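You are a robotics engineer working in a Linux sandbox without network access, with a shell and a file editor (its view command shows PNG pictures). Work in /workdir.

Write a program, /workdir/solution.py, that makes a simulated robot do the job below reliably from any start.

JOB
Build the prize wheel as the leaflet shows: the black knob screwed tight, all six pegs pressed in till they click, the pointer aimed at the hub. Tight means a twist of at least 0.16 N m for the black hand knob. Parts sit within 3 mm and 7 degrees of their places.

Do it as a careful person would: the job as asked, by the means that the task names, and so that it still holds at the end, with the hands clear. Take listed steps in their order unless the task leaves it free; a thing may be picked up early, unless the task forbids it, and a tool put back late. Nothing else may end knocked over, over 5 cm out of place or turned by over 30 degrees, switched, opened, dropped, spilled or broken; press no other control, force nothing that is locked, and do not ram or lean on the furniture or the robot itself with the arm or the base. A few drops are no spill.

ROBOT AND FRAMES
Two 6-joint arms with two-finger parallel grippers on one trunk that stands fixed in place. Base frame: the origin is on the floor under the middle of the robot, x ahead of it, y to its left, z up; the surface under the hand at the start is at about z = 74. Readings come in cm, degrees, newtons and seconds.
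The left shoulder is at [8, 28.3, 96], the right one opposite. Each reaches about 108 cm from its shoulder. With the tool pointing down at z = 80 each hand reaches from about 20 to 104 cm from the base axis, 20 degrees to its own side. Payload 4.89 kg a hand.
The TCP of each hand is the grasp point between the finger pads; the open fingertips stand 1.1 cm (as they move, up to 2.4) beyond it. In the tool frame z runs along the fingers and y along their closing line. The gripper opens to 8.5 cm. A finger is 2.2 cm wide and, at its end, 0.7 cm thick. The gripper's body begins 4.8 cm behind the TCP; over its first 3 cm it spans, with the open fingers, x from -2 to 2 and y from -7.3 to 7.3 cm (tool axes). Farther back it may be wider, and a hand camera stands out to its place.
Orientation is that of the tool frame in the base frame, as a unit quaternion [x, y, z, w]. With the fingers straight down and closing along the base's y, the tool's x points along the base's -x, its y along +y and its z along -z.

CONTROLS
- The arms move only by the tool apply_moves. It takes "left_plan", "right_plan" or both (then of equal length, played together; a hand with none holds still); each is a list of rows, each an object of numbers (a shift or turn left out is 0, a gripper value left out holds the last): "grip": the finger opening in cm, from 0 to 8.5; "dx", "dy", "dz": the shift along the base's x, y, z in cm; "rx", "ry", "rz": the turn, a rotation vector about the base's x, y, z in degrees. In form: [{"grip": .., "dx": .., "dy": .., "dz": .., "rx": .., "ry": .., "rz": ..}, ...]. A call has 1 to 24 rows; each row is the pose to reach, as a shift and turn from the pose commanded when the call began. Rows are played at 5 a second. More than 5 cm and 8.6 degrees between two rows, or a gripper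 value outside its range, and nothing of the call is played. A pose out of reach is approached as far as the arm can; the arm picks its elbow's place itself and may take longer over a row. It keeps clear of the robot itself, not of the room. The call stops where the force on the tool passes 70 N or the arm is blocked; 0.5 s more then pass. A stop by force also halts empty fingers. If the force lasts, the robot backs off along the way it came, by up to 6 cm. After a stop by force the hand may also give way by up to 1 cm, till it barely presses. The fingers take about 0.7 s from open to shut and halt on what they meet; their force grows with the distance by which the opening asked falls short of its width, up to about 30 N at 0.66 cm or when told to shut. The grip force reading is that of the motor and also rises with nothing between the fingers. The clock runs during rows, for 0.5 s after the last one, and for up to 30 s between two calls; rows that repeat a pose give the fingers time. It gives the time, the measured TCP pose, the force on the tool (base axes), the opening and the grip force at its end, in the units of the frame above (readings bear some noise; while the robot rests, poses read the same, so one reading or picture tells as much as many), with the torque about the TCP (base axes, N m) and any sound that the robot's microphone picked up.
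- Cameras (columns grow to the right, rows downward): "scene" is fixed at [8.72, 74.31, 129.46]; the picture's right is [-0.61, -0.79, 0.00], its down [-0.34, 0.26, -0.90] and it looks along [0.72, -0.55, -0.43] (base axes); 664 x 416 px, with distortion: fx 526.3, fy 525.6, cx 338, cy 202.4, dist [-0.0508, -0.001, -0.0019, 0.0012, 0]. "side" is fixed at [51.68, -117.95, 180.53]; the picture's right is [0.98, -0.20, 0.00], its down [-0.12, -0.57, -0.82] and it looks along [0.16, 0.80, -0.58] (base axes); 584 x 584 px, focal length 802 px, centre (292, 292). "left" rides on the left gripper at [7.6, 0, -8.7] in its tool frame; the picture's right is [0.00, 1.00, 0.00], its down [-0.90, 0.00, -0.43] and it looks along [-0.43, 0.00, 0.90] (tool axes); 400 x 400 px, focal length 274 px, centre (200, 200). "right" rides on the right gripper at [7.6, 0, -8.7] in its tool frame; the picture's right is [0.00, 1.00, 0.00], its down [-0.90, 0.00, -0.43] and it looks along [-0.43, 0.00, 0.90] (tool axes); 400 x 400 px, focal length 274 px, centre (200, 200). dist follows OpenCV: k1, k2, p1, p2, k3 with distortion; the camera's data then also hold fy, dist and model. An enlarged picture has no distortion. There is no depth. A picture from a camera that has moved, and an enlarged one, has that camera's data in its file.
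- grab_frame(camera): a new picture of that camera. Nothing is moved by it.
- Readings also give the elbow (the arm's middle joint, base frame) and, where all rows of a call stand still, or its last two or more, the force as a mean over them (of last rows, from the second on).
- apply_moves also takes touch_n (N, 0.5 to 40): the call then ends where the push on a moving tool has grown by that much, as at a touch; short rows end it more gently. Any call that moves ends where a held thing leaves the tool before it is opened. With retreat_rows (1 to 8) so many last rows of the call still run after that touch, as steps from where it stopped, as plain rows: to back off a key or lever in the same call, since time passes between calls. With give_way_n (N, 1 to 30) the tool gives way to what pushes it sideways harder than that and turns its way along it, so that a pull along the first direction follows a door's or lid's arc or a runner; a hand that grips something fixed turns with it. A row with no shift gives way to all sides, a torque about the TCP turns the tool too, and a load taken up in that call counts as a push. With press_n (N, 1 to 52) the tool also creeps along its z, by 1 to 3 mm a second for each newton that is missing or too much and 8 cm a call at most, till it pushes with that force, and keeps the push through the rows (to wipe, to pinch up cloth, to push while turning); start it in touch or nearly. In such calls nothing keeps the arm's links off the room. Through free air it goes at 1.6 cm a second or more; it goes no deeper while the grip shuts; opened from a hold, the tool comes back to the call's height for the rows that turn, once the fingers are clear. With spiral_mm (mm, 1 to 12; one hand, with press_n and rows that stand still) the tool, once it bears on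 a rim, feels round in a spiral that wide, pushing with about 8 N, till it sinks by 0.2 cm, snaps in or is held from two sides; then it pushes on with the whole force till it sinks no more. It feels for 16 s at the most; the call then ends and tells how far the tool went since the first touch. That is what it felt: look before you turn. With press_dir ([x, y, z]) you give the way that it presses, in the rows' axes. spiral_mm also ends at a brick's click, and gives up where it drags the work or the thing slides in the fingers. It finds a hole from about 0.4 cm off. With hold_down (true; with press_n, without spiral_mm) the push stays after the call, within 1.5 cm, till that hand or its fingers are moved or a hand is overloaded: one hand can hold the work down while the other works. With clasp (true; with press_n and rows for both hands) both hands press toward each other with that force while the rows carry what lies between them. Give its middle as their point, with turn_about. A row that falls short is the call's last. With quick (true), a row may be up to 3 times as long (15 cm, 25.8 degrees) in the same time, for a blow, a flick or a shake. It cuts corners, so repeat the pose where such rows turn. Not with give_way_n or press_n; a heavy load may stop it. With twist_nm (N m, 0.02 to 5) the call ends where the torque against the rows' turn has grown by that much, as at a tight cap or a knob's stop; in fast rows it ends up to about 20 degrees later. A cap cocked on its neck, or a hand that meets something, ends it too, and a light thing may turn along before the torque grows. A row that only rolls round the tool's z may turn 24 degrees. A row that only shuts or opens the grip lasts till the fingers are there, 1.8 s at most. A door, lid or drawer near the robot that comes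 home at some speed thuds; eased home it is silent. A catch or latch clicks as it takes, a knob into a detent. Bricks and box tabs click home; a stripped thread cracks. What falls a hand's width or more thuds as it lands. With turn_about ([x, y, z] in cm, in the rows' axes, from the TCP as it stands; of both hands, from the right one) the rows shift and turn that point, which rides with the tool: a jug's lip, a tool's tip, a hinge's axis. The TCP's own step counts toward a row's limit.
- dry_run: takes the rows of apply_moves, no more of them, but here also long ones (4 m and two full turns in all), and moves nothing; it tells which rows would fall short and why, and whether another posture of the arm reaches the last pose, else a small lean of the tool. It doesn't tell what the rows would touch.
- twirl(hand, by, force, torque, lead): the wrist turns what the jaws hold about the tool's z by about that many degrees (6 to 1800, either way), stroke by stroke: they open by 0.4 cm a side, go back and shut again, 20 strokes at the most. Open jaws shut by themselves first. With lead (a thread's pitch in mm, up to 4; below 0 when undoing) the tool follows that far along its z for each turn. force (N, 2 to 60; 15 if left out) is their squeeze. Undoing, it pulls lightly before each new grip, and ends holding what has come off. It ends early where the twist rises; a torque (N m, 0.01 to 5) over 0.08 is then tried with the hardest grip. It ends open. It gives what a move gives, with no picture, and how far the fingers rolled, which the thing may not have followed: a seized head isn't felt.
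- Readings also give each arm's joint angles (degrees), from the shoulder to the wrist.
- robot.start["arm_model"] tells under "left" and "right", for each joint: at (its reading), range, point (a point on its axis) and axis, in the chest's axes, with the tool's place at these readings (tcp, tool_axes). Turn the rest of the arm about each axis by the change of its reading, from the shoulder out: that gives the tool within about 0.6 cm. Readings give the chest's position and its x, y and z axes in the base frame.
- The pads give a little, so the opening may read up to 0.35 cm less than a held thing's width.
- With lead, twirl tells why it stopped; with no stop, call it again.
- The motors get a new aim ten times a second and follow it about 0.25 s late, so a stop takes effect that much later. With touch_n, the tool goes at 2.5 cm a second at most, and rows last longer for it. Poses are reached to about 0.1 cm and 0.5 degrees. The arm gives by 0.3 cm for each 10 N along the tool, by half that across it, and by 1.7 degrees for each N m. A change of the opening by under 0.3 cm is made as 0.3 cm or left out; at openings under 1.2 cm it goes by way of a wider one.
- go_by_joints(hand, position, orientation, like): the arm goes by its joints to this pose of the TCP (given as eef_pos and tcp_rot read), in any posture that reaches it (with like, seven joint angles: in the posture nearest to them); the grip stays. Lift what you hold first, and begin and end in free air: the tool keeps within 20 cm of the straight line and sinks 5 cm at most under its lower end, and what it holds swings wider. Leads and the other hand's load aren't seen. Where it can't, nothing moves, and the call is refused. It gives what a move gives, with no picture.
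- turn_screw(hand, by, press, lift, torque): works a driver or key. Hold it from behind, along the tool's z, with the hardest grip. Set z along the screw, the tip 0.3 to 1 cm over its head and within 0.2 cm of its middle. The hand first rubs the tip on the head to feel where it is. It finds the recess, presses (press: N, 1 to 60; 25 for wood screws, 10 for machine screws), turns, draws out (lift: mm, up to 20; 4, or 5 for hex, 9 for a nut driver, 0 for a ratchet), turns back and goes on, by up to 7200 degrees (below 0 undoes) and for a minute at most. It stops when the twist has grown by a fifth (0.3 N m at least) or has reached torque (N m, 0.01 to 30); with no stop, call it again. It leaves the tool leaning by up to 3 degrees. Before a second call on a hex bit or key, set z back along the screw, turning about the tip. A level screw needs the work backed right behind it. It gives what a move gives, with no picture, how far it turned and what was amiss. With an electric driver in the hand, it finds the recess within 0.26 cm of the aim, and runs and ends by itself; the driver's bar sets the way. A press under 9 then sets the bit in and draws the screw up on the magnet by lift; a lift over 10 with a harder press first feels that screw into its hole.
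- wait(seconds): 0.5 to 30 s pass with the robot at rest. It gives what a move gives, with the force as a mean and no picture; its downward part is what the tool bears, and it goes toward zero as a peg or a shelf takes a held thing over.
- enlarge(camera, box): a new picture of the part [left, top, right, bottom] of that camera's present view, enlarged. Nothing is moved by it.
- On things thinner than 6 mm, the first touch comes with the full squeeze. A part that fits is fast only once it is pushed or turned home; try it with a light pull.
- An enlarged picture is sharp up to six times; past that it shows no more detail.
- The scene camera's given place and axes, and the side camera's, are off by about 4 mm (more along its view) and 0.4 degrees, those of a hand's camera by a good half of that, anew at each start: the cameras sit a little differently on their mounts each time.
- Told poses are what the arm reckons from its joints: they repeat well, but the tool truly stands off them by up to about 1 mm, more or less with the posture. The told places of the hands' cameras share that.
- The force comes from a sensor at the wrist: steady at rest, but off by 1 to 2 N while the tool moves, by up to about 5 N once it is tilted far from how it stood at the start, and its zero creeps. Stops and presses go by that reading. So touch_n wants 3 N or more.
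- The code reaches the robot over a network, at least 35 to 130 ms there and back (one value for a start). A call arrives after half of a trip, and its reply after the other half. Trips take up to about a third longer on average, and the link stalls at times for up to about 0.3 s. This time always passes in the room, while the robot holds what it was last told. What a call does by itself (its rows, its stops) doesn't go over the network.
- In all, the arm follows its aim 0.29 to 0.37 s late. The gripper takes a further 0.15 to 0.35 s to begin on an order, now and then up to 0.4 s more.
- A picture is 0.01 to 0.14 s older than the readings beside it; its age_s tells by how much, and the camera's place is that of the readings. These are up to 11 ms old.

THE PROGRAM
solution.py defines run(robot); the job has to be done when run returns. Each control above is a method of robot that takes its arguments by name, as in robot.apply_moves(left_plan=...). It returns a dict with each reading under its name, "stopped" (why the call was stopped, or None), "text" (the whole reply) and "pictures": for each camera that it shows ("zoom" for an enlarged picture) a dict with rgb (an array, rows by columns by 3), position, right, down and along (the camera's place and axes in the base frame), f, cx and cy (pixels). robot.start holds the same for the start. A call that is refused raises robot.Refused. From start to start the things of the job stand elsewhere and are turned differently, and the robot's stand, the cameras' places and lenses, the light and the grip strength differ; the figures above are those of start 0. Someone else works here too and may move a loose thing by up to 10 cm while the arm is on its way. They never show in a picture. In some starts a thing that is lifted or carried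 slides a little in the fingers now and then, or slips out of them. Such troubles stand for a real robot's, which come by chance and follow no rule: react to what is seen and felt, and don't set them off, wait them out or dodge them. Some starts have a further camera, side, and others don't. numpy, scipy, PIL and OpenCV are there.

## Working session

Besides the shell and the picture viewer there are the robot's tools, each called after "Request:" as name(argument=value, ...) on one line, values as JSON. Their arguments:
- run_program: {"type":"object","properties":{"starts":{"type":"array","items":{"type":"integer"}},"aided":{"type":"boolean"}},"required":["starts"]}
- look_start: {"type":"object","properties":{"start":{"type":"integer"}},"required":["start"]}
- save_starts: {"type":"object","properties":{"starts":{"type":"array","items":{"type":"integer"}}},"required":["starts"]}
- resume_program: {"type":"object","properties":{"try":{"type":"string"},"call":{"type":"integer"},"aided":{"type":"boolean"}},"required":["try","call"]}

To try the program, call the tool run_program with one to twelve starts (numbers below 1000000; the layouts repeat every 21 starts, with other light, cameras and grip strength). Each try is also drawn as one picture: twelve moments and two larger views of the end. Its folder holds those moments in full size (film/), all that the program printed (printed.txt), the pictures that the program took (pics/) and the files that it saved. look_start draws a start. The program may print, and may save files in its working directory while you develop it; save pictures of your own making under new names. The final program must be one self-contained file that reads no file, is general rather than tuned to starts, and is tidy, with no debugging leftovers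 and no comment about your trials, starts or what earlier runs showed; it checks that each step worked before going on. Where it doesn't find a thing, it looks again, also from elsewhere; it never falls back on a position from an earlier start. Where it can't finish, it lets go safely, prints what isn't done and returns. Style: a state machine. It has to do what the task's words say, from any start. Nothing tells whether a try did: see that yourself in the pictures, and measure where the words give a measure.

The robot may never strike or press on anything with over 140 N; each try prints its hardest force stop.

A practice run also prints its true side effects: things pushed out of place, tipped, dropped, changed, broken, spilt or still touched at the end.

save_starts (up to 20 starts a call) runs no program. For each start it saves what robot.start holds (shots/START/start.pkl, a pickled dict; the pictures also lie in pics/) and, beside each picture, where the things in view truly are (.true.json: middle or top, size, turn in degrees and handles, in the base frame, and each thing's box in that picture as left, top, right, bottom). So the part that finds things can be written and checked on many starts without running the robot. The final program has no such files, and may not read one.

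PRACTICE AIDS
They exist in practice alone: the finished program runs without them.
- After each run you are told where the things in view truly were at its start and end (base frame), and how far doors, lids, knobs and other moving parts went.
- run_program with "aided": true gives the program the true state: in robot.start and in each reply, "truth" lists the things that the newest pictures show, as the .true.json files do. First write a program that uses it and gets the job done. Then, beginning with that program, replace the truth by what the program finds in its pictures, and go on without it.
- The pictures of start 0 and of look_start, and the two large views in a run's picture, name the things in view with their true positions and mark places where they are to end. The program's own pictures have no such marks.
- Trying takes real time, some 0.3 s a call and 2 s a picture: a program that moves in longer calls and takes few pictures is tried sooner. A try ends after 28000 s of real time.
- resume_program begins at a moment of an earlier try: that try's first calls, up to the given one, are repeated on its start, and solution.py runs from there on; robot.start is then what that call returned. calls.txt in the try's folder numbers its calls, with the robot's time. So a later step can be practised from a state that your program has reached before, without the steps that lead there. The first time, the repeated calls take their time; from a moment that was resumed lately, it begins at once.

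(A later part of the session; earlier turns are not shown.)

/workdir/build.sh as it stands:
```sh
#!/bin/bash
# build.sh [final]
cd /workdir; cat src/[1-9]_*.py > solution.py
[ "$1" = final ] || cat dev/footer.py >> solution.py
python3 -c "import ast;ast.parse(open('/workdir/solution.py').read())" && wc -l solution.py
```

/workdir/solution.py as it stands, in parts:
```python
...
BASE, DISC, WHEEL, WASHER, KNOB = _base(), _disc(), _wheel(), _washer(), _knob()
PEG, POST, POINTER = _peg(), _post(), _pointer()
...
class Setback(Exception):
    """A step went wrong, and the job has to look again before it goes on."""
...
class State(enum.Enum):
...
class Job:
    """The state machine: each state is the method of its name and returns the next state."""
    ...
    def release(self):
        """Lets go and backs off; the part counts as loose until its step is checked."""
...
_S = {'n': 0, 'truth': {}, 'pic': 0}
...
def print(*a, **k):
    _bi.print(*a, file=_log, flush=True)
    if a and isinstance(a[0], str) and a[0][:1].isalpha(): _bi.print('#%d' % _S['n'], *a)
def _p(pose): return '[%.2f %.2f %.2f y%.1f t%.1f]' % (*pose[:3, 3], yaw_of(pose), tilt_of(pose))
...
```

```bash
cd /workdir; cat src/6_bench.py
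```

```text
# ---------------------------------------------------------------------------- what stands where

FAR_EDGE = 104.0            # no hand reaches beyond this
NO_OBSTACLES = np.zeros((0, 4))


@dataclass(eq=False)
class Step:
    kind: Kind
    offset: np.ndarray      # the seat, from the wheel for a peg and from the base otherwise
    hover: float            # from this high over the seat the camera sees past the part
    marks: list = None      # outlines at the seat, in its frame


@dataclass(eq=False)
class Sighting:
    kind: Kind
    pose: np.ndarray
    score: float

    @property
    def middle(self):
        return apply(self.pose, self.kind.waist)

    def near(self, other, distance):
        return norm((self.middle - other.middle)[:2]) < distance


def leaflet():
    def under(kind, depth):
        return [([piece - (0, 0, depth) for piece in pieces], colour) for pieces, colour in kind.marks]
    return [Step(DISC, frame((0, 0, BASE_TOP)), 7.0),
            Step(WHEEL, frame((0, 0, WHEEL_SEAT)), 7.0),
            Step(WASHER, frame((0, 0, HUB_TOP)), 4.0),
            Step(KNOB, frame((0, 0, KNOB_SEAT)), 4.5, under(WASHER, KNOB_SEAT - HUB_TOP)),
            *(Step(PEG, frame(HOLE_RING * direction(a) + (0, 0, WHEEL_FACE - WHEEL_SEAT)), 4.0, PEG_HOLE) for a in range(0, 360, 60)),
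            Step(POST, frame((SOCKET, 0, BASE_TOP)), 4.6, POST_HOLE),
            Step(POINTER, frame((SOCKET, 0, POST_SHOULDER)), 6.0, under(POST, POST_SHOULDER - BASE_TOP))]


class Bench:
    """The base with what is built on it, and the loose parts as they were last seen."""

    def __init__(self):
        self.base, self.wheel = None, None
        self.todo, self.built, self.loose = leaflet(), [], []
        self.mistaken = []                  # sightings that did not stand a closer look
        self.trays = NO_OBSTACLES           # the edges of trays round the chosen part, if it lies on the table

    def seat(self, step):
        return (self.wheel if step.kind is PEG else self.base) @ step.offset

    def obstacles(self, but=None):
        fitted = [(step.kind, self.seat(step)) for step in self.built]
        loose = [(part.kind, part.pose) for part in self.loose if part is not but and (part.score > 0.72 or part.kind is WHEEL)]
        return np.vstack([pillars([(BASE, self.base)] + fitted + loose), self.trays])

    def around(self, part):
        """The obstacles round a loose part; what it rests on is none."""
        obstacles = self.obstacles(but=part)
        return obstacles[obstacles[:, 3] > part.kind.lowest(part.pose) + 0.2]

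    def workable(self, arms, shift):
        """Whether the hands could do all steps that are left if the base were shifted."""
        things = [(BASE, frame(shift) @ self.base)]
        for step in self.built + self.todo:
            seat = frame(shift) @ self.seat(step)
            if step in self.todo and not placeable(arms, step.kind, seat, pillars(things)):
                return False
            things.append((step.kind, seat))
        return True

    def way_into_reach(self, arms):
        """The shortest clear shift of the base that brings it well into reach; None if there is none."""
        base = pillars([(BASE, self.base)])
        others = np.vstack([pillars((part.kind, part.pose) for part in self.loose if part.score > 0.72), self.trays])
        others = others[(norm(others[:, None, :2] - base[:, :2], axis=2) > base[:, 2]).all(axis=1)]

        def cost(shift):
            room = norm(others[:, None, :2] - base[:, :2] - shift[:2], axis=2) - others[:, 2:3] - base[:, 2]
            return norm(shift) + 10 * max(0.5 - room.min(initial=1.0), 0)
        shifts = sorted((length * direction(a) for length in range(3, 14) for a in range(90, 271, 15)), key=cost)
        return next((shift for shift in shifts if all(self.workable(arms, shift * k) for k in (1, 1 - 2 / norm(shift)))), None)

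    def sightings(self, kind):
        return [part for part in self.loose if part.kind is kind]

    def forget(self, part):
        self.loose = [old for old in self.loose if old is not part]

    def note(self, part):
        """Enters a sure sighting in place of the others of that part."""
        self.loose = [old for old in self.loose if old.kind is not part.kind or old.kind is PEG and not old.near(part, 1.2)] + [part]

    def enter(self, step, done):
        """Counts a step as done, or as still to do."""
        if step.kind is WHEEL:
            self.wheel = self.seat(step)
        if done:
            self.built.append(self.todo.pop(self.todo.index(step)))
        else:
            self.todo.insert(0, self.built.pop())

    def attitudes(self, kind, view, mask):
        """The ways in which a part can rest on what a patch lies on: the table, the wheel, the base or its tray."""
        carriers = [top for carrier, pose, top in ((WHEEL, self.wheel, WHEEL_FACE), (BASE, self.base, BASE_TOP))
                    if pose is not None and sample(view.cover(carrier.solid, pose), centroid(mask)) > 0.5]
        on_table = share_round(view, mask, cloth) > 0.5 and WHEEL_FACE not in carriers
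        level = 0.0 if on_table else carriers[0] if carriers else kind.tray
        upright = frame((0, 0, level)) if level == kind.tray > 0 else kind.resting(frame(), level)
        return [upright] + [kind.resting(frame(pitch=tilt), level) for tilt, _ in kind.fallen]

    def can_be(self, part):
        """Whether a sighting is within reach and is not a fitted part, a wheel's hub or a known mistake."""
        others = [Sighting(step.kind, self.seat(step), 1.0) for step in self.built] + self.mistaken
        hubs = [wheel.pose for wheel in self.sightings(WHEEL)] + [self.wheel] * (self.wheel is not None)
        return (part.middle[0] < FAR_EDGE and not any(other.kind is part.kind and other.near(part, 1.2) for other in others)
                and (part.kind is not POST or all(apart(part.pose, hub) > 2.5 for hub in hubs)))

    def spot(self, kind, view):
        """The loose parts of a kind that a view may show, the likeliest first; a patch can give several."""
        if kind is WHEEL:
            found = spot_wheel(view, 0.0)
        else:
            found = [match_patch(kind, view, mask, pose) for mask in blobs(view, kind.blob) for pose in self.attitudes(kind, view, mask)]
        parts = [Sighting(kind, pose, score - 0.08 * kind.lying(pose)) for pose, score in found if kind is WHEEL or score > 0.55]
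        return sorted(filter(self.can_be, parts), key=lambda part: -part.score)

    def scan(self, view):
        """Notes the loose parts in a view, and forgets those that are no longer there."""
        for kind in dict.fromkeys(step.kind for step in self.todo):
            for old in self.sightings(kind):
                if view.shows(apply(old.pose, kind.points)).all() and filled(kind, view, old.pose) < 0.1:
                    self.forget(old)
            for new in self.spot(kind, view):
                same = [old for old in self.sightings(kind) if old.near(new, kind.radius + 0.8)]
                if all(old.score < new.score or not old.near(new, 1.5) for old in same):
                    self.loose = [old for old in self.loose if old not in same] + [new]

    def spot_base(self, view):
        """Finds the base anew in a view; tells whether it is there."""
        found = spot_axle(view) if self.wheel is None else spot_wheel(view, WHEEL_SEAT)
        for pose, _ in found:
            if self.wheel is not None:
                self.wheel = pose
            self.base = turn_to_nose(view, pose)
        return bool(found)

    def track(self, views, whole):
        """Corrects the poses of wheel and base, and the base's turn if the views show the whole; tells whether they fit."""
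        wheel = self.wheel
        if wheel is not None:
            wheel, quality = refine(WHEEL.marks[:1], views, wheel, 0.8, turn=0)
            if quality < 0.5:
                return False
            wheel = turn_to_sectors(views[0], wheel)
            for view, step in itertools.product(views, self.built):
                view.hide(step.kind.solid, wheel if step.kind is WHEEL else self.seat(step))
        guesses = [self.base, turn_to_nose(views[0], self.base)] if whole else [self.base]
        base, quality = max((refine(BASE.marks, views, guess, 0.8, turn=30 * whole) for guess in guesses), key=lambda o: o[1])
        if quality > 0.6:
            self.base, self.wheel = base, wheel
        return quality > 0.6
```

```bash
cd /workdir; cat src/7_job.py
```

```text
# ---------------------------------------------------------------------------- the job

STATIONS = ((75, 36), (76, -18), (78, 8), (88, 45), (88, 15), (88, -15), (62, -15), (62, 15), (62, 45), (75, 62), (75, -42))
RELAY_STATIONS = ((64, 5), (64, -20), (64, 30), (82, 5))
CALIBRATION_VIEWS = ((0, 0, (0, 0, 16)), (65, 0, (3, 4, 9)), (30, 25, (-1, -3, 12)),
                     (-30, -15, (5, 4, 12)), (-65, 0, (3, -4, 9)), (0, 0, (0, 0, 6)))     # turn, lean, where in the tool frame
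VIEW_TURNS = (0, 70, -70, 130)          # after each setback a part is looked at from another side
KNOB_TIGHT, KNOB_AIM = 0.19, 0.25       # N m; both have a margin over the 0.16 asked for
MAX_ROLL, MAX_STROKES = 145, 14
MAX_SETBACKS = 12                       # in one step


class State(enum.Enum):
    SURVEY = enum.auto()
    CALIBRATE = enum.auto()
    CHOOSE = enum.auto()
    PULL = enum.auto()
    FIND = enum.auto()
    PLAN = enum.auto()
    DRAG = enum.auto()
    PICK = enum.auto()
    SET_DOWN = enum.auto()
    AIM = enum.auto()
    INSERT = enum.auto()
    THREAD = enum.auto()
    TIGHTEN = enum.auto()
    CLICK = enum.auto()
    PRESS = enum.auto()
    CHECK = enum.auto()
    RECOVER = enum.auto()
    LEAVE = enum.auto()
    DONE = enum.auto()


class Job:
    """The state machine: each state is the method of its name and returns the next state."""

    def __init__(self, robot):
        self.robot = robot
        self.arms = [Arm(robot, 'left'), Arm(robot, 'right')]
        self.arm = self.arms[0]         # the arm at work
        self.bench = Bench()
        self.step = None                # the step in hand
        self.part = None                # the loose part chosen for it
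        self.grasp = None               # how that part is taken
        self.rest = None                # where it is set down on its way, if it takes two grasps
        self.goal = None                # where the held part is to go
        self.lost_at = None             # where the hand was when it last came up empty
        self.setbacks = 0

    def run(self):
        state = State.SURVEY
        while state is not State.DONE:
            try:
                state = getattr(self, state.name.lower())()
            except (Setback, self.robot.Refused) as trouble:
                print(f'{state.name.lower()}: {trouble}')
                self.setbacks += 1
                state = State.RECOVER
            if self.setbacks > MAX_SETBACKS and state is State.RECOVER:
                state = State.LEAVE if self.setbacks <= MAX_SETBACKS + 3 else State.DONE
        left = ', '.join(step.kind.name for step in self.bench.todo)
        print(f'not done: {left}' if left else 'the prize wheel is built')

    # ------------------------------------------------------------------------ the hands

    def other(self, arm):
        return self.arms[arm is self.arms[0]]

    def park(self, arm):
        """Takes an arm out of the way; a load stays over the table, where it came from."""
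        spot = np.array([44.0, 46.0 * arm.side, 26.0])
        if arm.load:
            arm.travel(arm.aloft(self.part.pose @ inv(arm.hold)))
        elif norm(arm.pose[:3, 3] - spot) > 3:
            arm.travel(tool_at(spot, arm.outward(spot)))

    def use(self, arm):
        """Gives the table to one arm."""
        self.park(self.other(arm))
        self.arm = arm
        return arm

    def gap(self):
        """How far the held part is above its goal."""
        return (self.arm.pose @ self.arm.hold)[2, 3] - self.goal[2, 3]

    def release(self):
        """Lets go and backs off; the part counts as loose until its step is checked."""
        arm = self.arm
        self.part = Sighting(arm.load, arm.pose @ arm.hold, 1.0)
        self.bench.note(self.part)
        arm.load = None
        arm.set_grip(arm.width + LET_GO)
        arm.go(arm.within_reach(raised(arm.aim, self.part.kind.top + 0.3)), step=1.0)

    def put(self, rest):
        """Sets the held part down by touch."""
        arm = self.use(self.arm)
        turn = best_turn(arm, arm.load, arm.hold, arm.width, rest, self.bench.obstacles())[1]
        tool = rest @ frame(yaw=turn) @ inv(arm.hold)
        arm.travel(arm.within_reach(raised(tool, 1.5 - arm.load.bottom)))
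        arm.move(raised(tool, -0.05), step=0.4, touch_n=5)
        self.release()

    def grasps(self, part, snug=True):
        """The ways to take a loose part."""
        return find_grasps(self.arms, part.kind, part.pose, self.bench.around(part), snug)

    def direct_way(self, part):
        """The cost and the grasp that take a part to its seat in one go."""
        return easiest(self.grasps(part), part.kind, part.pose, self.bench.seat(self.step), self.bench.obstacles(but=part))

    # ------------------------------------------------------------------------ the cameras

    def stations(self, places=STATIONS):
        """Views of the table from one place after another."""
        for point in np.c_[places, np.zeros(len(places))]:
            free = [arm for arm in self.arms if arm.load is None]
            arm = self.use(min(free, key=lambda arm: norm(arm.shoulder - point)))
            arm.travel(arm.vantage(point, 23), grip=WIDE)
            yield arm.look()

    def search(self, found, what):
        """Looks over the table until found() holds."""
        views = self.stations()
        while not found():
            view = next(views, None)
            if view is None:
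                self.bench.mistaken.clear()
                self.setbacks += 2
                raise Setback(f'{what} is nowhere to be seen')
            if self.bench.base is None:
                self.bench.spot_base(view)
            self.bench.scan(view)

    def measure_base(self):
        """Measures the base from above, and seeks it if it has moved. Returns the view. A held wheel blocks its hand's view."""
        bench, worker = self.bench, self.arm
        try:
            for _ in range(4):
                arm = self.use(self.other(worker) if worker.load is WHEEL else worker)
                middle = apply(bench.base, (2.5, 0, 0))
                arm.travel(arm.vantage(middle, 22), grip=None if arm.load else WIDE)
                view = arm.look_past()
                if not bench.track([view], whole=True):
                    if not bench.spot_base(arm.look_past()) and not any(map(bench.spot_base, self.stations())):
                        break
                elif norm(apply(bench.base, (2.5, 0, 0)) - middle) < 1.5:
                    return view
            raise Setback('the base is nowhere to be seen')
        finally:
            self.arm = worker

    def examine(self, part):
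        """Measures a loose part from two sides. Tells whether it is there, and forgets it if not."""
        arm, kind, bench = self.arm, part.kind, self.bench
        above = arm.vantage(part.middle, 12 + kind.radius / 2, VIEW_TURNS[self.setbacks % len(VIEW_TURNS)])
        views = []
        for aside in (-3.5, 3.5):
            arm.travel(arm.within_reach(above @ frame((0, aside, 0))), grip=WIDE)
            views.append(arm.look(part.middle, 2 * kind.radius + 6))
        seen = sorted((new for new in bench.spot(kind, views[0]) if new.near(part, 3)), key=lambda new: norm(new.middle - part.middle))
        pose, quality = measure(kind, views, [new.pose for new in seen if new.near(seen[0], 1.2)] + [part.pose])
        there = kind.fits(pose, quality) and kind.lowest(pose) > -0.3 and filled(kind, views[0], pose) > 0.5
        bench.forget(part)
        if not there:
            bench.mistaken.append(part)
        if not there or kind.lowest(pose) < 0.3 or kind.lying(pose):
            view = arm.look()
            bench.scan(view)
            bench.trays = tray_edges(view)
        if there:
            part.pose, part.score = pose, 1.0
            bench.note(part)
        return there

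    def glance(self, part, slack):
        """Makes sure from near that a loose part is still in its place, and corrects that place."""
        kind = part.kind
        view = self.arm.look(part.middle, 2 * kind.radius + 4)
        pose, quality = refine(kind.marks_in(part.pose), [view], part.pose, slack, turn=kind.turn_spread(part.pose))
        if not kind.fits(pose, quality) or apart(pose, part.pose) > 2 * slack:
            self.bench.forget(part)
            raise Setback(f'the {kind.name} is not where it was')
        part.pose = pose

    # ------------------------------------------------------------------------ states

    def survey(self):
        bench = self.bench
        self.search(lambda: bench.base is not None and all(bench.sightings(step.kind) for step in bench.todo), 'a part')
        return State.CALIBRATE

    def calibrate(self):
        """Finds how each camera sits on its hand, and the table's height, from several views of a round part."""
        for arm in reversed(self.arms):
            if arm.calibrated:
                continue
            rounds = [part for part in self.bench.loose if not part.kind.period and not part.kind.lying(part.pose)]
            part = min(rounds, key=lambda p: max(norm(p.pose[:2, 3] - arm.shoulder[:2]), 75) - 20 * p.score - p.kind.radius)
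            self.use(arm).travel(arm.vantage(part.middle, 16), grip=WIDE)
            self.glance(part, 1.0)
            middle, views = part.middle, []
            for turn, lean, spot in CALIBRATION_VIEWS:
                arm.go(arm.within_reach(tool_at(middle, arm.outward(middle) + turn, lean) @ frame(-np.array(spot))))
                views.append(arm.look(middle, 2 * part.kind.radius + 3.5))
            mount, pose, quality = fit_mount(part.kind, views, part.pose)
            if quality < 0.7:
                raise Setback(f'the {arm.name} camera could not be calibrated')
            arm.mount, arm.calibrated = mount, True
            arm.table += pose[2, 3] - part.pose[2, 3]
            arm.aim = raised(arm.aim, part.pose[2, 3] - pose[2, 3])
        self.measure_base()
        return State.CHOOSE

    def choose(self):
        """Takes the next step; of the holes, the farthest comes first, so that no peg stands in the hand's way."""
        todo = self.bench.todo
        if not todo:
            return State.LEAVE
        alike = [step for step in todo if step.kind is todo[0].kind]
        self.step = max(alike, key=lambda step: norm(self.bench.seat(step)[:2, 3] - self.arms[0].shoulder[:2]))
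        return State.FIND if placeable(self.arms, self.step.kind, self.bench.seat(self.step), self.bench.obstacles()) else State.PULL

    def pull(self):
        """Draws a base that stands too far off into reach, by the knob or else the wheel's hub."""
        bench = self.bench
        bench.trays = tray_edges(self.measure_base())
        handle = next((step for step in reversed(bench.built) if step.kind in (WHEEL, KNOB)), None)
        grasps = handle and find_grasps(self.arms, handle.kind, bench.seat(handle), clear_of(bench.base[:, 3], bench.obstacles()))
        shift = bench.way_into_reach(self.arms) if grasps else None
        if shift is not None:
            grasp = grasps[0]
            arm = self.use(grasp.arm)
            arm.travel(raised(grasp.tool, handle.kind.top), grip=grasp.width + JAW_GAP)
            arm.go(grasp.tool, step=0.5, touch_n=8)
            arm.set_grip(0)
            arm.move(frame(shift) @ arm.aim, step=0.3, touch_n=18)
            arm.set_grip(grasp.width + JAW_GAP)
        raise Setback(f'the seat of the {self.step.kind.name} was out of reach')

    def find(self):
        """Chooses a part and measures it: a dropped one first, then the surest and handiest."""
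        kind, bench = self.step.kind, self.bench
        bench.trays = NO_OBSTACLES
        self.search(lambda: bench.sightings(kind), f'the {kind.name}')
        ways = {part: self.direct_way(part) for part in bench.sightings(kind)}

        def rank(part):
            dropped = self.lost_at is not None and apart(part.pose, self.lost_at) < 20 and abs(part.pose[2, 3] - kind.tray) > 0.1
            return min(ways[part][0], 12) * (kind is PEG) - 25 * part.score - 20 * dropped
        self.part = min(ways, key=rank)
        grasp = ways[self.part][1]
        self.use(grasp.arm if grasp else min(self.arms, key=lambda arm: norm(arm.shoulder - self.part.middle)))
        return State.PLAN if self.examine(self.part) else State.FIND

    def plan(self):
        """Chooses hand and grasp. A part that can't go to its seat in one grasp goes to a free place first."""
        part, bench = self.part, self.bench
        self.grasp, self.rest = self.direct_way(part)[1], None
        if self.grasp:
            return State.PICK
        grasps = self.grasps(part) or self.grasps(part, snug=False)
        if not grasps:
            return State.DRAG
        best = math.inf, None, None
        for view in self.stations(RELAY_STATIONS):
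            spots = free_spots(view, part.kind.width / 2 + 2.6)[:6]
            way = plan_rest(grasps, part.kind, part.pose, spots, bench.seat(self.step), bench.obstacles(but=part), self.arms)
            best = min(best, way, key=lambda way: way[0])
            if best[0] < DEAD_END:
                break
        _, self.grasp, self.rest = best
        if self.grasp is None:
            bench.forget(part)
            raise Setback(f'there is no free place for the {part.kind.name}')
        return State.PICK

    def drag(self):
        """Draws a part that the fingers can't get round into the open, under the shut fingertips."""
        part, obstacles = self.part, self.bench.around(self.part)
        top = (*part.middle[:2], apply(part.pose, part.kind.points)[:, 2].max())
        tools = [tool_at(top, yaw, lean) @ frame((0, 0, -tip_length(0))) for yaw in range(0, 360, 30) for lean in (0, 15)]
        cost, arm, tool = min(((strain(arm, tool, 0, 3, obstacles), arm, tool) for arm in self.arms for tool in tools), key=lambda o: o[0])
        self.bench.forget(part)
        if cost < math.inf:
            self.use(arm).travel(raised(tool, 1.5), grip=0)
            arm.move(raised(tool, -0.3), step=0.25, touch_n=4)
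            arm.move(frame(way_out(part.kind, part.pose, obstacles)) @ arm.aim, step=0.25, press_n=4, press_dir=DOWN)
        raise Setback(f'the {part.kind.name} was hemmed in')

    def pick(self):
        grasp, part, kind = self.grasp, self.part, self.part.kind
        arm, hold = self.use(grasp.arm), inv(grasp.tool) @ part.pose
        above = apply(part.pose, kind.points)[:, 2].max() - arm.lowest(grasp.tool) + 0.5
        hover = arm.vantage(part.middle, 10) if kind.lying(part.pose) else arm.within_reach(raised(grasp.tool, above + 1.5))
        arm.travel(hover, grip=grasp.width + JAW_GAP)
        self.glance(part, 0.4)
        tool = part.pose @ inv(hold)
        if kind.lying(part.pose):
            arm.travel(raised(tool, above + 1.5))
        arm.go(raised(tool, above), step=1.0)
        arm.go(tool, step=0.5, touch_n=8)
        arm.set_grip(0)
        self.bench.forget(part)
        if abs(arm.opening - grasp.width) > (0.4 if grasp.snug else grasp.width / 2):
            arm.set_grip(grasp.width + JAW_GAP)
            raise Setback(f'the fingers did not get hold of the {kind.name}')
        arm.load, arm.width, arm.hold = kind, arm.opening, inv(arm.pose) @ part.pose
        arm.hold[1, 3] = hold[1, 3]
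        if kind is KNOB and apart(part.pose, self.bench.base) < 0.5:
            self.goal = part.pose
            return State.THREAD
        arm.go(raised(arm.aim, 0.8 - kind.bottom), step=0.4)
        return State.AIM if self.rest is None else State.SET_DOWN

    def set_down(self):
        self.put(self.rest)
        self.setbacks += 1
        return State.FIND if self.setbacks <= MAX_SETBACKS else State.LEAVE

    def aim(self):
        """Carries the part near its seat, backed off along the fingers so that the camera sees past it, and measures the seat."""
        arm, step, bench = self.use(self.arm), self.step, self.bench
        kind, seat = step.kind, bench.seat(step)
        cost, turn = best_turn(arm, kind, arm.hold, arm.width, seat, bench.obstacles())
        if cost == math.inf:
            self.rest = self.part.pose
            return State.SET_DOWN
        tool = seat @ frame(yaw=turn) @ inv(arm.hold)
        back = (step.hover + self.setbacks % 3) / tool[2, 2] ** 2
        views = []
        for aside in (5, -5) if kind is WHEEL else (0,):
            (arm.go if views else arm.travel)(arm.within_reach(tool @ frame((0, aside, -back))))
            views.append(arm.look_past(seat[:3, 3], 5) if step.marks else arm.look_past())
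        if step.marks:
            seat, quality = refine(step.marks, views, seat, 0.4, turn=0)
            found = quality > 0.5
        else:
            found, seat = bench.track(views, whole=False), bench.seat(step)
        if not found:
            raise Setback(f'the seat of the {kind.name} is not where it was')
        self.goal = seat @ frame(yaw=turn)
        return State.INSERT

    def insert(self):
        """Lowers the part by touch; where it bears on a rim, the hand feels for the hole."""
        arm, kind = self.arm, self.step.kind
        tool = self.goal @ inv(arm.hold)
        arm.snapped = False
        arm.go(arm.within_reach(raised(tool, self.step.hover)), raised(tool, kind.stroke + 1.0), step=1.5)
        arm.move(raised(tool, -0.05), step=0.25, touch_n=5)
        if kind is KNOB:
            return State.THREAD
        entered = kind.stroke - 0.3
        for force in (6, 10, 10, 14, 14):
            if arm.snapped or self.gap() < (entered if kind is PEG else 0.07):
                break
            if force > 6 and self.gap() > entered:
                arm.press(force, spiral_mm=4)
            else:
                arm.press(force, rows=8)
            if self.gap() > 0.3 and kind is not PEG:
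                arm.move(raised(arm.aim, -self.gap() - 0.05), step=0.25, touch_n=5)
        if self.gap() > entered - 0.1 * (kind is not PEG) and not arm.snapped:
            raise Setback(f'the {kind.name} does not go in')
        if kind is PEG:
            return State.CLICK
        self.release()
        return State.CHECK

    def thread(self):
        """Turns the knob under a light push, then tries it with a light pull."""
        arm, axis = self.arm, self.goal[:3, 3]
        for _ in range(2):
            arm.press(3)
            arm.screw(axis, arm.roll + MAX_ROLL, 6, press_n=3, press_dir=DOWN, twist_nm=0.1)
            level = arm.pose
            arm.go(raised(level, 0.3), step=0.1)
            if arm.pose[2, 3] - level[2, 3] < 0.2:
                arm.go(level)
                return State.TIGHTEN
            arm.screw(axis, arm.roll - MAX_ROLL, 8)
        raise Setback('the knob has not caught the thread')

    def tighten(self):
        """Runs the knob down in strokes, and ends in small steps till the wrist feels it tight."""
        arm, axis, twist = self.arm, self.goal[:3, 3], 0.0
        for _ in range(MAX_STROKES):
            arm.set_grip(KNOB.width + JAW_GAP)
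            zero = arm.twist
            arm.screw(axis, -KNOB.period * ((MAX_ROLL + 15 - arm.roll) // KNOB.period), 8)
            arm.set_grip(0)
            if arm.screw(axis, arm.roll + MAX_ROLL, 3.5, THREAD_PITCH, twist_nm=0.1):
                for _ in range(8):
                    if twist < KNOB_AIM:
                        arm.screw(axis, 3, 1)
                        twist = max(twist, arm.twist - zero)
            if twist > KNOB_TIGHT:
                break
        self.release()
        if twist <= KNOB_TIGHT:
            raise Setback('the knob does not get tight')
        return State.CHECK

    def click(self):
        """Presses the peg in the fingers till it snaps in, or till it slides in them."""
        arm = self.arm
        for force in (12, 17, 22, 27):
            if not arm.snapped and self.gap() > -0.2:
                arm.press(force, rows=8)
        self.release()
        return State.CHECK if arm.snapped else State.PRESS

    def press(self):
        """Presses a peg that stands in its hole from above, with the shut fingertips."""
        arm = self.arm
        tool = arm.facing(apply(self.goal, (0, 0, PEG.top)), tip_length(0))
        arm.travel(raised(tool, 1.5), grip=0)
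        for force in (15, 25, 35, None):
            arm.move(raised(tool, -0.1), step=0.25, touch_n=5)
            if arm.snapped or force is None:
                break
            arm.press(force, rows=8)
            arm.go(raised(tool, 1.5), step=0.5)
        home = arm.snapped or arm.pose[2, 3] - tool[2, 3] < 0.12
        arm.go(arm.aloft(arm.aim), step=1.0)
        if not home:
            raise Setback('the peg has not clicked')
        return State.CHECK

    def check(self):
        """Looks whether the part is on its seat, and where base and wheel stand now."""
        step, bench = self.step, self.bench
        bench.forget(self.part)
        bench.enter(step, done=True)
        view = self.measure_base()
        if step.kind is not WHEEL and filled(step.kind, view, bench.seat(step)) < 0.1:
            bench.enter(step, done=False)
            raise Setback(f'the {step.kind.name} is not on its seat')
        self.setbacks, self.lost_at = 0, None
        return State.CHOOSE

    def recover(self):
        """Backs off and looks again at what may have changed. A part that keeps failing is put back and taken anew."""
        arm, bench = self.arm, self.bench
        if not all(a.calibrated for a in self.arms):
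            bench.base, bench.loose = None, []
            return State.SURVEY
        if arm.move(arm.aloft(arm.aim), step=0.5, touch_n=7) and arm.load:
            self.release()
        if arm.load:
            self.measure_base()
            if self.setbacks % 3 == 0 and self.rest is None:
                self.rest = self.part.pose
            return State.AIM if self.rest is None else State.SET_DOWN
        self.lost_at = frame((*arm.aim[:2, 3], 0))
        arm.travel(arm.vantage(self.lost_at[:3, 3], 23), grip=WIDE)
        below = arm.look()
        for view in (self.measure_base(), below):
            bench.scan(view)
        return State.CHOOSE

    def leave(self):
        """Puts back what is still held and takes both hands clear."""
        if self.arm.load:
            self.put(self.part.pose)
        for arm in self.arms:
            self.park(arm)
        return State.DONE


def run(robot):
    Job(robot).run()
```

```bash
cd /workdir; cat dev/exp_drop.py dev/mkdrop.sh dev/footer.py dev/brief.py dev/ed.py; ls runs | tail -20
```

```text
# ---- experiment: let parts go on their way
import random as _rnd
_CHANCE = CHANCES
def _maybe_drop(state):
    def g(self):
        arm, kind = self.arm, self.step.kind
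        if self.step in _S.setdefault('tried', []): return state(self)
        _S['tried'].append(self.step)
        if _rnd.random() > _CHANCE.get(kind.name, 0): return state(self)
        arm.go(arm.aloft(arm.aim))
        a, b = arm.aim[:3, 3], (self.bench.seat(self.step) if self.rest is None else self.rest)[:3, 3]
        goal = arm.within_reach(frame((*((b - a) * _rnd.uniform(0.1, 1.0))[:2], 0)) @ arm.aim)
        n = max(int(norm(goal[:3, 3] - a) / 2.5), 3)
        path = [frame((goal[:3, 3] - a) * i / n) @ arm.aim for i in range(1, n + 1)][-22:]
        rows = [row(t[:3, 3] - a, np.eye(3), kind.width + 2 if i >= len(path) - 3 else None) for i, t in enumerate(path)]
        arm.aim = path[-1]; arm.play(rows)
        print('DROP', kind.name, 'at', goal[:2, 3])
        arm.set_grip(0)
    return g
Job.aim = _maybe_drop(Job.aim)
Job.set_down = _maybe_drop(Job.set_down)
#!/bin/bash
cd /workdir; ./build.sh; sed "s/CHANCES/$1/" dev/exp_drop.py >> solution.py


# ======================= development logging =======================
import time as _time, traceback as _tb, pickle as _pk, sys as _sys
np.set_printoptions(precision=2, suppress=True, linewidth=220)
_S = {'n': 0, 'truth': {}, 'pic': 0}
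import builtins as _bi
_log = open('log.txt', 'w')
def print(*a, **k):
    _bi.print(*a, file=_log, flush=True)
    if a and isinstance(a[0], str) and a[0][:1].isalpha(): _bi.print('#%d' % _S['n'], *a)
def _p(pose): return '[%.2f %.2f %.2f y%.1f t%.1f]' % (*pose[:3, 3], yaw_of(pose), tilt_of(pose))
def _t(pose): return '[%.2f %.2f %.2f y%.1f l%.1f]' % (*pose[:3, 3], yaw_of(pose), lean_of(pose))
_call = Arm.call
def call(self, control, **a):
    try: return _call(self, control, **a)
    finally: _logcall(self, a)
def _logcall(self, a):
    _S['n'] += 1; R = self.reading; r = R['stopped']
    extra = [l for l in R['text'].split('\n') if l.strip() and not l.startswith(('left_', 'right_', 'chest', 'time_s', 'left joints', 'right joints', 'stopped in', 'truth'))]
    o = {k: v for k, v in a.items() if not k.endswith('_plan') and k != 'press_dir'}
    print('   #%d t%.0f %s %s %s F%s T%s o%.2f %s %s' % (_S['n'], R['time_s'], self.name[0], o or '', _t(self.pose), self.force, R[self.name + '_torque'], self.opening, ('STOP ' + r[:330].replace('the force on the tool changed by as much as was asked; the commanded pose now lies on the row\'s line, as far along as the tool got', 'touch')) if r else '', extra or ''))
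Arm.call = call
_View = View.__init__
def vinit(self, picture, *a):
    _View(self, picture, *a); self.rgb = picture['rgb']; _S['n'] += 1; self.n = _S['n']
    self.raw = ({k: picture[k] for k in ('rgb', 'f', 'cx', 'cy')}, *a)
View.__init__ = vinit
_look = Arm.look
def look(self, *a):
    v = _look(self, *a)
    _pk.dump((v.raw, self.opening, self.load and self.load.name, self.hold), open('v%04d.pkl' % v.n, 'wb'))
    return v
Arm.look = look
_fit = fit
def fit(marks, views, place, spread, reach=12, values=None):
    v, q = _fit(marks, views, place, spread, reach, values)
    if _S.get('quiet'): return v, q
    for view in views:
        im = cv2.resize(np.uint8(255 * (view.rgb / 255.) ** .75), None, fx=1.5, fy=1.5, interpolation=cv2.INTER_CUBIC)
        for pieces, colour in marks:
            t = trace(view, pieces, None, place(v, view), 3); px = view.pixels(apply(place(v, view), t.points)); g = t.gaps(place(v, view))
            for p, w, gg in zip(px, t.weights, g): cv2.circle(im, tuple(np.int32(p * 1.5)), 1, (0, 255, 0) if w > .5 and abs(gg) < 2 else (255, 0, 0), -1)
        _S['pic'] += 1; cv2.imwrite('f%04d_%03d_%s_%02d.jpg' % (view.n, _S['pic'], marks[0][1].__name__, q * 99), im[..., ::-1])
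    print('      fit v%d %s q%.2f' % (views[0].n, marks[0][1].__name__, q), v)
    return v, q
_refine = refine
def refine(*a, **k):
    p, q = _refine(*a, **k); _S.get('quiet') or print('        ->', _p(p)); return p, q
def _wrap(name):
    f = getattr(Job, name)
    def g(self):
        print('== %s %s  cpu %.0f' % (name, self.step.kind.name if self.step else '', _time.process_time()))
        r = f(self)
        if name == 'survey': print('   base', _p(self.bench.base)); [print('   ', s.kind.name, _p(s.pose), '%.2f' % s.score) for s in self.bench.loose]
        if name == 'find': print('   chose', _p(self.part.pose), '%.2f' % self.part.score, 'of', ['%.0f,%.0f,%.1f:%.2f' % (*s.pose[:3, 3], s.score) for s in self.bench.sightings(self.step.kind)])
        if name == 'plan': print('   grasp', self.grasp.arm.name, _t(self.grasp.tool), '%.1f' % self.grasp.cost, self.grasp.snug, self.rest is not None and _p(self.rest))
        if name == 'calibrate': print('   tables', [a.table for a in self.arms])
        return r
    setattr(Job, name, g)
for _s in State:
    if hasattr(Job, _s.name.lower()): _wrap(_s.name.lower())
_gap = Job.gap
def gap(self):
    g = _gap(self)
    if _S.get('gap') != _S['n']: print('      gap %.2f' % g)
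    _S['gap'] = _S['n']; return g
Job.gap = gap
_aim = Job.aim
def aim(self):
    arm = self.arm; kind = arm.load
    try:
        return _aim(self)
    finally:
        tr = arm.robot.last.get('truth')
        if tr and arm.load:
            tr = tr['things'] if isinstance(tr, dict) else tr
            mid = apply(arm.pose @ arm.hold, (-.36 if kind is POINTER else 0, 0, (kind.top + kind.bottom) / 2)) + (0, 0, 74)
            t = min((t for t in tr if 'centre' in t), key=lambda t: norm(np.array(t['centre']) - mid) + 50 * (kind.name not in t['name']))
            d = arm.pose[:3, :3].T @ (np.array(t['centre']) - mid)
            print('      HOLD v%d %s true offset' % (_S['n'], kind.name), d, 'yaw', t.get('yaw'), 'tilt', t.get('tilt'), 'SLID' if norm(d) > .2 else '')
Job.aim = aim
_measure = measure
def measure(kind, views, guesses):
    _S['quiet'] = True
    p, q = _measure(kind, views, guesses); _S['quiet'] = False
    print('      measure v%d %s %d guesses -> %s q%.2f' % (views[0].n, kind.name, len(guesses), _p(p), q)); return p, q
class _Robot:
    def __init__(self, robot): self.r, self.start, self.Refused, self.last = robot, robot.start, robot.Refused, robot.start
    def __getattr__(self, name):
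        def f(**k):
            self.last = getattr(self.r, name)(**k); return self.last
        return f
def run(robot):
    robot = _Robot(robot)
    try:
        Job(robot).run()
    except Exception:
        print(' ' + _tb.format_exc()); print('CRASH', _tb.format_exc().strip().split('\n')[-1])
import sys,re,glob
# brief.py runglob : one line per step
for f in sorted(glob.glob('/workdir/runs/'+sys.argv[1]+'/log.txt')):
    print('##',f.split('/')[-2]); line=''; st=''; L=open(f).read().split('\n')
    for i,l in enumerate(L):
        if l.startswith('=='):
            st=l.split()[1]
            if st=='find': print(line); line='%s:'%l.split()[2][:4]
            if st in('set_down','recover','click','review'): line+=' <%s>'%st
            continue
        m=re.match(r'\s+#(\d+) t(\d+) (\w)',l)
        if m:
            n,arm=m[1],m[3]
            if 'spiral' in l: line+=' SPIRAL#'+n
            if 'heard' in l: line+=' '+'/'.join(re.findall(r"heard: ([\w ,]+)",l))
            if 'left the tool' in l: line+=' DROP#'+n
            if 'out of reach' in l: line+=' REACH#'+n
            if 'TWIST' in l or 'torque grew' in l: line+=' tw'
            if st=='tighten' and 'o3.' in l and 'twist_nm' not in l and ' tw' in line: line+=' '+re.search(r'T\[[^\]]*, (\S+)\]',l)[1]
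            if st=='pick' and 'touch_n' in l: line+=' %s#%s l%s'%(arm,n,re.search(r' l(-?\d+)',l[l.index('['):])[1])
        m=re.match(r'\s+gap (\S+)',l)
        if m: line+=' g'+m[1]
        m=re.match(r'\s+fit v(\d+) (\w+) q(\S+)',l)
        if m and float(m[3])<0.7 and '->' in L[i+1]: line+=' (v%s %s %s)'%(m[1],m[2],m[3])
        if 'SLID' in l: line+=' SLID'+re.search(r'v\d+',l)[0]+re.search(r'\[.*\]',l)[0]+l[l.index('tilt'):].split('SLID')[0]
        if l[:1].isalpha(): line+=' !!'+l[:70]
        if st=='check' and 'painted' in l and '->' in L[i+1] and len(L)>i+3 and 'off_cloth' in L[i+2]:
            y=[float(re.search(r'y(\S+)',x)[1]) for x in (L[i+1],L[i+3])]; line+=' w%+.0f'%((y[0]-y[1]+180)%360-180)
    print(line)
def sub(f,a,b,n=1):
    f='/workdir/'+f; s=open(f).read(); assert s.count(a)>=1,(f,a)
    assert n!=1 or s.count(a)==1,('several',f,a)
    open(f,'w').write(s.replace(a,b))
def between(f,a,b,new):
    f='/workdir/'+f; s=open(f).read(); i=s.index(a); j=s.index(b,i) if b else len(s); open(f,'w').write(s[:i]+new+s[j:])
G,K,V,A,P,B,J=['src/'+x for x in ('1_geometry.py','2_kit.py','3_vision.py','4_arm.py','5_plan.py','6_bench.py','7_job.py')]
021_start17
021_start7
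022_start15
022_start16
022_start17
022_start18
023_start15
023_start17
023_start18
023_start19
024_start21
024_start29
024_start32
024_start34
024_start35
024_start38
025_start29
025_start32
025_start33
025_start37
```

```bash
cd /workdir; cat > dev/exp_force.py <<'EOF'

# ---- experiment: force rare states
_plan0, _click0, _aim0 = Job.plan, Job.click, Job.aim
def _plan(self):
    k = self.step.kind
    if k in (DISC, POINTER) and k not in _S.setdefault('dragged', []):
        _S['dragged'].append(k); print('FORCED drag', k.name, _p(self.part.pose)); return State.DRAG
    return _plan0(self)
def _click(self):
    _S['clicks'] = _S.get('clicks', 0) + 1
    if _S['clicks'] in (1, 5, 6) and not self.arm.snapped:
        print('FORCED press'); self.release(); return State.PRESS
    return _click0(self)
def _aim(self):
    k = self.step.kind
    if k in (WASHER, POST) and _S.setdefault('aims', []).count(k) < 3:
        _S['aims'].append(k); _aim0(self); raise Setback('FORCED aim')
    return _aim0(self)
Job.plan, Job.click, Job.aim = _plan, _click, _aim
EOF
./build.sh; cat dev/exp_force.py >> solution.py
```

```text
1787 solution.py
```

Request:
run_program(starts=[22,23], aided=true)

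```text
start 22: the program ran to its end; ended at 133 s after 74 calls; force stops 0; side effects: wheel bearing is still touched; picture: runs/026_start22/film.png
truly, at the start (base frame, cm): walnut wheel base middle [82.0, 11.5, 77.6], turned -93.0 degrees; white bearing disc middle [68.7, 34.3, 74.4], turned 69.0 degrees; rainbow wheel middle [90.7, 37.7, 75.4], turned -95.0 degrees; thick brass washer middle [88.5, -16.5, 76.3], turned -90.0 degrees; square pointer post middle [88.5, -6.3, 77.3], turned -90.0 degrees; red pointer middle [88.9, -12.0, 76.6], turned 3.0 degrees; white wheel peg middle [71.2, -8.4, 76.2], turned -90.0 degrees; white wheel peg middle [75.8, -8.4, 76.2], turned -90.0 degrees; white wheel peg middle [71.2, -13.0, 76.2], turned -90.0 degrees; white wheel peg middle [75.8, -13.0, 76.2], turned -90.0 degrees; white wheel peg middle [71.2, -17.6, 76.2], turned -90.0 degrees; white wheel peg middle [75.8, -17.6, 76.2], turned -90.0 degrees; black hand knob middle [60.9, 3.1, 75.3], turned -146.0 degrees
truly, at the end (base frame, cm): walnut wheel base middle [82.0, 11.5, 77.6], turned -93.0 degrees; white bearing disc middle [70.3, 36.9, 75.2], turned 69.0 degrees; rainbow wheel middle [90.7, 37.7, 75.4], turned -95.0 degrees; thick brass washer middle [88.5, -16.5, 76.3], turned -90.0 degrees; square pointer post middle [88.5, -6.3, 77.3], turned -90.0 degrees; red pointer middle [88.9, -12.0, 76.6], turned 3.0 degrees; white wheel peg middle [71.2, -8.4, 76.2], turned -90.0 degrees; white wheel peg middle [75.8, -8.4, 76.2], turned -90.0 degrees; white wheel peg middle [71.2, -13.0, 76.2], turned -90.0 degrees; white wheel peg middle [75.8, -13.0, 76.2], turned -90.0 degrees; white wheel peg middle [71.2, -17.6, 76.2],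 turned -90.0 degrees; white wheel peg middle [75.8, -17.6, 76.2], turned -90.0 degrees; black hand knob middle [60.9, 3.1, 75.3], turned -146.0 degrees; gold ball finial middle [68.5, 62.0, 75.1], turned -90.0 degrees; orange candy cup middle [77.5, 65.0, 75.7], turned -90.0 degrees; gold ball finial middle [68.5, 67.5, 75.1], turned -90.0 degrees
#54 FORCED drag disc [68.74 34.28 -0.00 y-0.0 t0.0]
#57 drag: the disc was hemmed in
#74 CRASH RecursionError: maximum recursion depth exceeded

start 23: the program ran to its end; ended at 118 s after 66 calls; force stops 0; side effects: wheel bearing is still touched; picture: runs/026_start23/film.png
truly, at the start (base frame, cm): walnut wheel base middle [86.5, 15.8, 77.6], turned -176.0 degrees; white bearing disc middle [73.4, 36.7, 74.4], turned 16.0 degrees; rainbow wheel middle [88.1, 45.7, 75.4], turned 171.0 degrees; thick brass washer middle [88.5, -11.5, 76.3], turned -90.0 degrees; square pointer post middle [88.5, -1.3, 77.3], turned -90.0 degrees; red pointer middle [88.5, -5.6, 76.6], turned -4.0 degrees; white wheel peg middle [71.2, -3.4, 76.2], turned -90.0 degrees; white wheel peg middle [75.8, -3.4, 76.2], turned -90.0 degrees; white wheel peg middle [71.2, -8.0, 76.2], turned -90.0 degrees; white wheel peg middle [75.8, -8.0, 76.2], turned -90.0 degrees; white wheel peg middle [71.2, -12.6, 76.2], turned -90.0 degrees; white wheel peg middle [75.8, -12.6, 76.2], turned -90.0 degrees; black hand knob middle [68.3, 15.3, 75.3], turned -150.0 degrees
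truly, at the end (base frame, cm): walnut wheel base middle [86.5, 15.8, 77.6], turned -176.0 degrees; white bearing disc middle [70.7, 35.2, 75.1], turned 16.0 degrees; rainbow wheel middle [88.1, 45.7, 75.4], turned 171.0 degrees; thick brass washer middle [88.5, -11.5, 76.3], turned -90.0 degrees; square pointer post middle [88.5, -1.3, 77.3], turned -90.0 degrees; red pointer middle [88.5, -5.6, 76.6], turned -4.0 degrees; white wheel peg middle [71.2, -3.4, 76.2], turned -90.0 degrees; white wheel peg middle [75.8, -3.4, 76.2], turned -90.0 degrees; white wheel peg middle [71.2, -8.0, 76.2], turned -90.0 degrees; white wheel peg middle [75.8, -8.0, 76.2], turned -90.0 degrees; white wheel peg middle [71.2, -12.6, 76.2], turned -90.0 degrees; white wheel peg middle [75.8, -12.6, 76.2], turned -90.0 degrees; black hand knob middle [68.3, 15.3, 75.3], turned -150.0 degrees; gold ball finial middle [68.5, 67.0, 75.1], turned -90.0 degrees; orange candy cup middle [77.5, 70.0, 75.7], turned -90.0 degrees; gold ball finial middle [68.5, 72.5, 75.1], turned -90.0 degrees
#46 FORCED drag disc [73.44 36.77 0.00 y-0.0 t0.0]
#49 drag: the disc was hemmed in
#66 CRASH RecursionError: maximum recursion depth exceeded
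```

```bash
cd /workdir; sed -i 's/\b_aim\b/_aimX/g; s/\b_plan\b/_planX/g; s/\b_click\b/_clickX/g' dev/exp_force.py; ./build.sh; cat dev/exp_force.py >> solution.py
```

```text
1787 solution.py
```

Request:
run_program(starts=[22,23], aided=true)

```text
start 22: the program ran to its end; ended at 966 s after 486 calls; force stops 0; side effects: none; picture: runs/027_start22/film.png
truly, at the start (base frame, cm): walnut wheel base middle [82.0, 11.5, 77.6], turned -93.0 degrees; white bearing disc middle [68.7, 34.3, 74.4], turned 69.0 degrees; rainbow wheel middle [90.7, 37.7, 75.4], turned -95.0 degrees; thick brass washer middle [88.5, -16.5, 76.3], turned -90.0 degrees; square pointer post middle [88.5, -6.3, 77.3], turned -90.0 degrees; red pointer middle [88.9, -12.0, 76.6], turned 3.0 degrees; white wheel peg middle [71.2, -8.4, 76.2], turned -90.0 degrees; white wheel peg middle [75.8, -8.4, 76.2], turned -90.0 degrees; white wheel peg middle [71.2, -13.0, 76.2], turned -90.0 degrees; white wheel peg middle [75.8, -13.0, 76.2], turned -90.0 degrees; white wheel peg middle [71.2, -17.6, 76.2], turned -90.0 degrees; white wheel peg middle [75.8, -17.6, 76.2], turned -90.0 degrees; black hand knob middle [60.9, 3.1, 75.3], turned -146.0 degrees
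truly, at the end (base frame, cm): walnut wheel base middle [81.3, 11.4, 77.6], turned -110.0 degrees; white bearing disc middle [82.0, 13.2, 76.4], turned 34.0 degrees; rainbow wheel middle [82.0, 13.2, 78.2], turned -109.0 degrees; thick brass washer middle [82.0, 13.2, 79.8], turned -154.0 degrees; square pointer post middle [78.1, 2.6, 77.2], turned -21.0 degrees; red pointer middle [78.3, 3.0, 79.1], turned -111.0 degrees; white wheel peg middle [84.4, 20.1, 78.4], turned -79.0 degrees; white wheel peg middle [77.2, 18.8, 78.4], turned -64.0 degrees; white wheel peg middle [86.8, 7.6, 78.4], turned -79.0 degrees; white wheel peg middle [74.7, 11.8, 78.4], turned -81.0 degrees; white wheel peg middle [89.3, 14.5, 78.4], turned -63.0 degrees; white wheel peg middle [79.5, 6.2, 78.4], turned -80.0 degrees; black hand knob middle [82.0, 13.2, 81.5], turned -161.0 degrees
#54 FORCED drag disc [68.76 34.29 0.00 y-0.0 t0.0]
#57 drag: the disc was hemmed in
#125 aim: FORCED aim
#130 aim: FORCED aim
#135 aim: FORCED aim
#271 FORCED press
#362 FORCED press
#387 FORCED press
#416 aim: FORCED aim
#421 aim: FORCED aim
#426 aim: FORCED aim
#456 FORCED drag pointer [89.36 -12.03 2.05 y2.3 t0.0]
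#459 drag: the pointer was hemmed in
#486 the prize wheel is built

start 23: the program ran to its end; ended at 891 s after 459 calls; force stops 0; side effects: none; picture: runs/027_start23/film.png
truly, at the start (base frame, cm): walnut wheel base middle [86.5, 15.8, 77.6], turned -176.0 degrees; white bearing disc middle [73.4, 36.7, 74.4], turned 16.0 degrees; rainbow wheel middle [88.1, 45.7, 75.4], turned 171.0 degrees; thick brass washer middle [88.5, -11.5, 76.3], turned -90.0 degrees; square pointer post middle [88.5, -1.3, 77.3], turned -90.0 degrees; red pointer middle [88.5, -5.6, 76.6], turned -4.0 degrees; white wheel peg middle [71.2, -3.4, 76.2], turned -90.0 degrees; white wheel peg middle [75.8, -3.4, 76.2], turned -90.0 degrees; white wheel peg middle [71.2, -8.0, 76.2], turned -90.0 degrees; white wheel peg middle [75.8, -8.0, 76.2], turned -90.0 degrees; white wheel peg middle [71.2, -12.6, 76.2], turned -90.0 degrees; white wheel peg middle [75.8, -12.6, 76.2], turned -90.0 degrees; black hand knob middle [68.3, 15.3, 75.3], turned -150.0 degrees
truly, at the end (base frame, cm): walnut wheel base middle [86.4, 15.9, 77.6], turned -177.0 degrees; white bearing disc middle [88.4, 16.0, 76.4], turned 4.0 degrees; rainbow wheel middle [88.4, 16.0, 78.2], turned -175.0 degrees; thick brass washer middle [88.4, 16.0, 79.8], turned -55.0 degrees; square pointer post middle [77.2, 15.4, 77.2], turned -86.0 degrees; red pointer middle [77.5, 15.4, 79.1], turned -177.0 degrees; white wheel peg middle [92.6, 9.9, 78.4], turned -71.0 degrees; white wheel peg middle [91.5, 22.7, 78.4], turned -40.0 degrees; white wheel peg middle [84.2, 22.1, 78.4], turned -70.0 degrees; white wheel peg middle [85.2, 9.3, 78.4], turned -87.0 degrees; white wheel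 peg middle [95.7, 16.6, 78.5], turned -70.0 degrees; white wheel peg middle [81.0, 15.4, 78.4], turned -71.0 degrees; black hand knob middle [88.3, 16.0, 81.5], turned -110.0 degrees; gold ball finial middle [68.5, 67.0, 75.1], turned -90.0 degrees; gold ball finial middle [68.5, 72.5, 75.1], turned -90.0 degrees
#46 FORCED drag disc [73.47 36.77 0.00 y0.0 t0.0]
#49 drag: the disc was hemmed in
#110 aim: FORCED aim
#115 aim: FORCED aim
#120 aim: FORCED aim
#252 FORCED press
#338 FORCED press
#363 FORCED press
#390 aim: FORCED aim
#395 aim: FORCED aim
#400 aim: FORCED aim
#429 FORCED drag pointer [88.86 -5.66 2.05 y-3.7 t0.0]
#432 drag: the pointer was hemmed in
#459 the prize wheel is built
```

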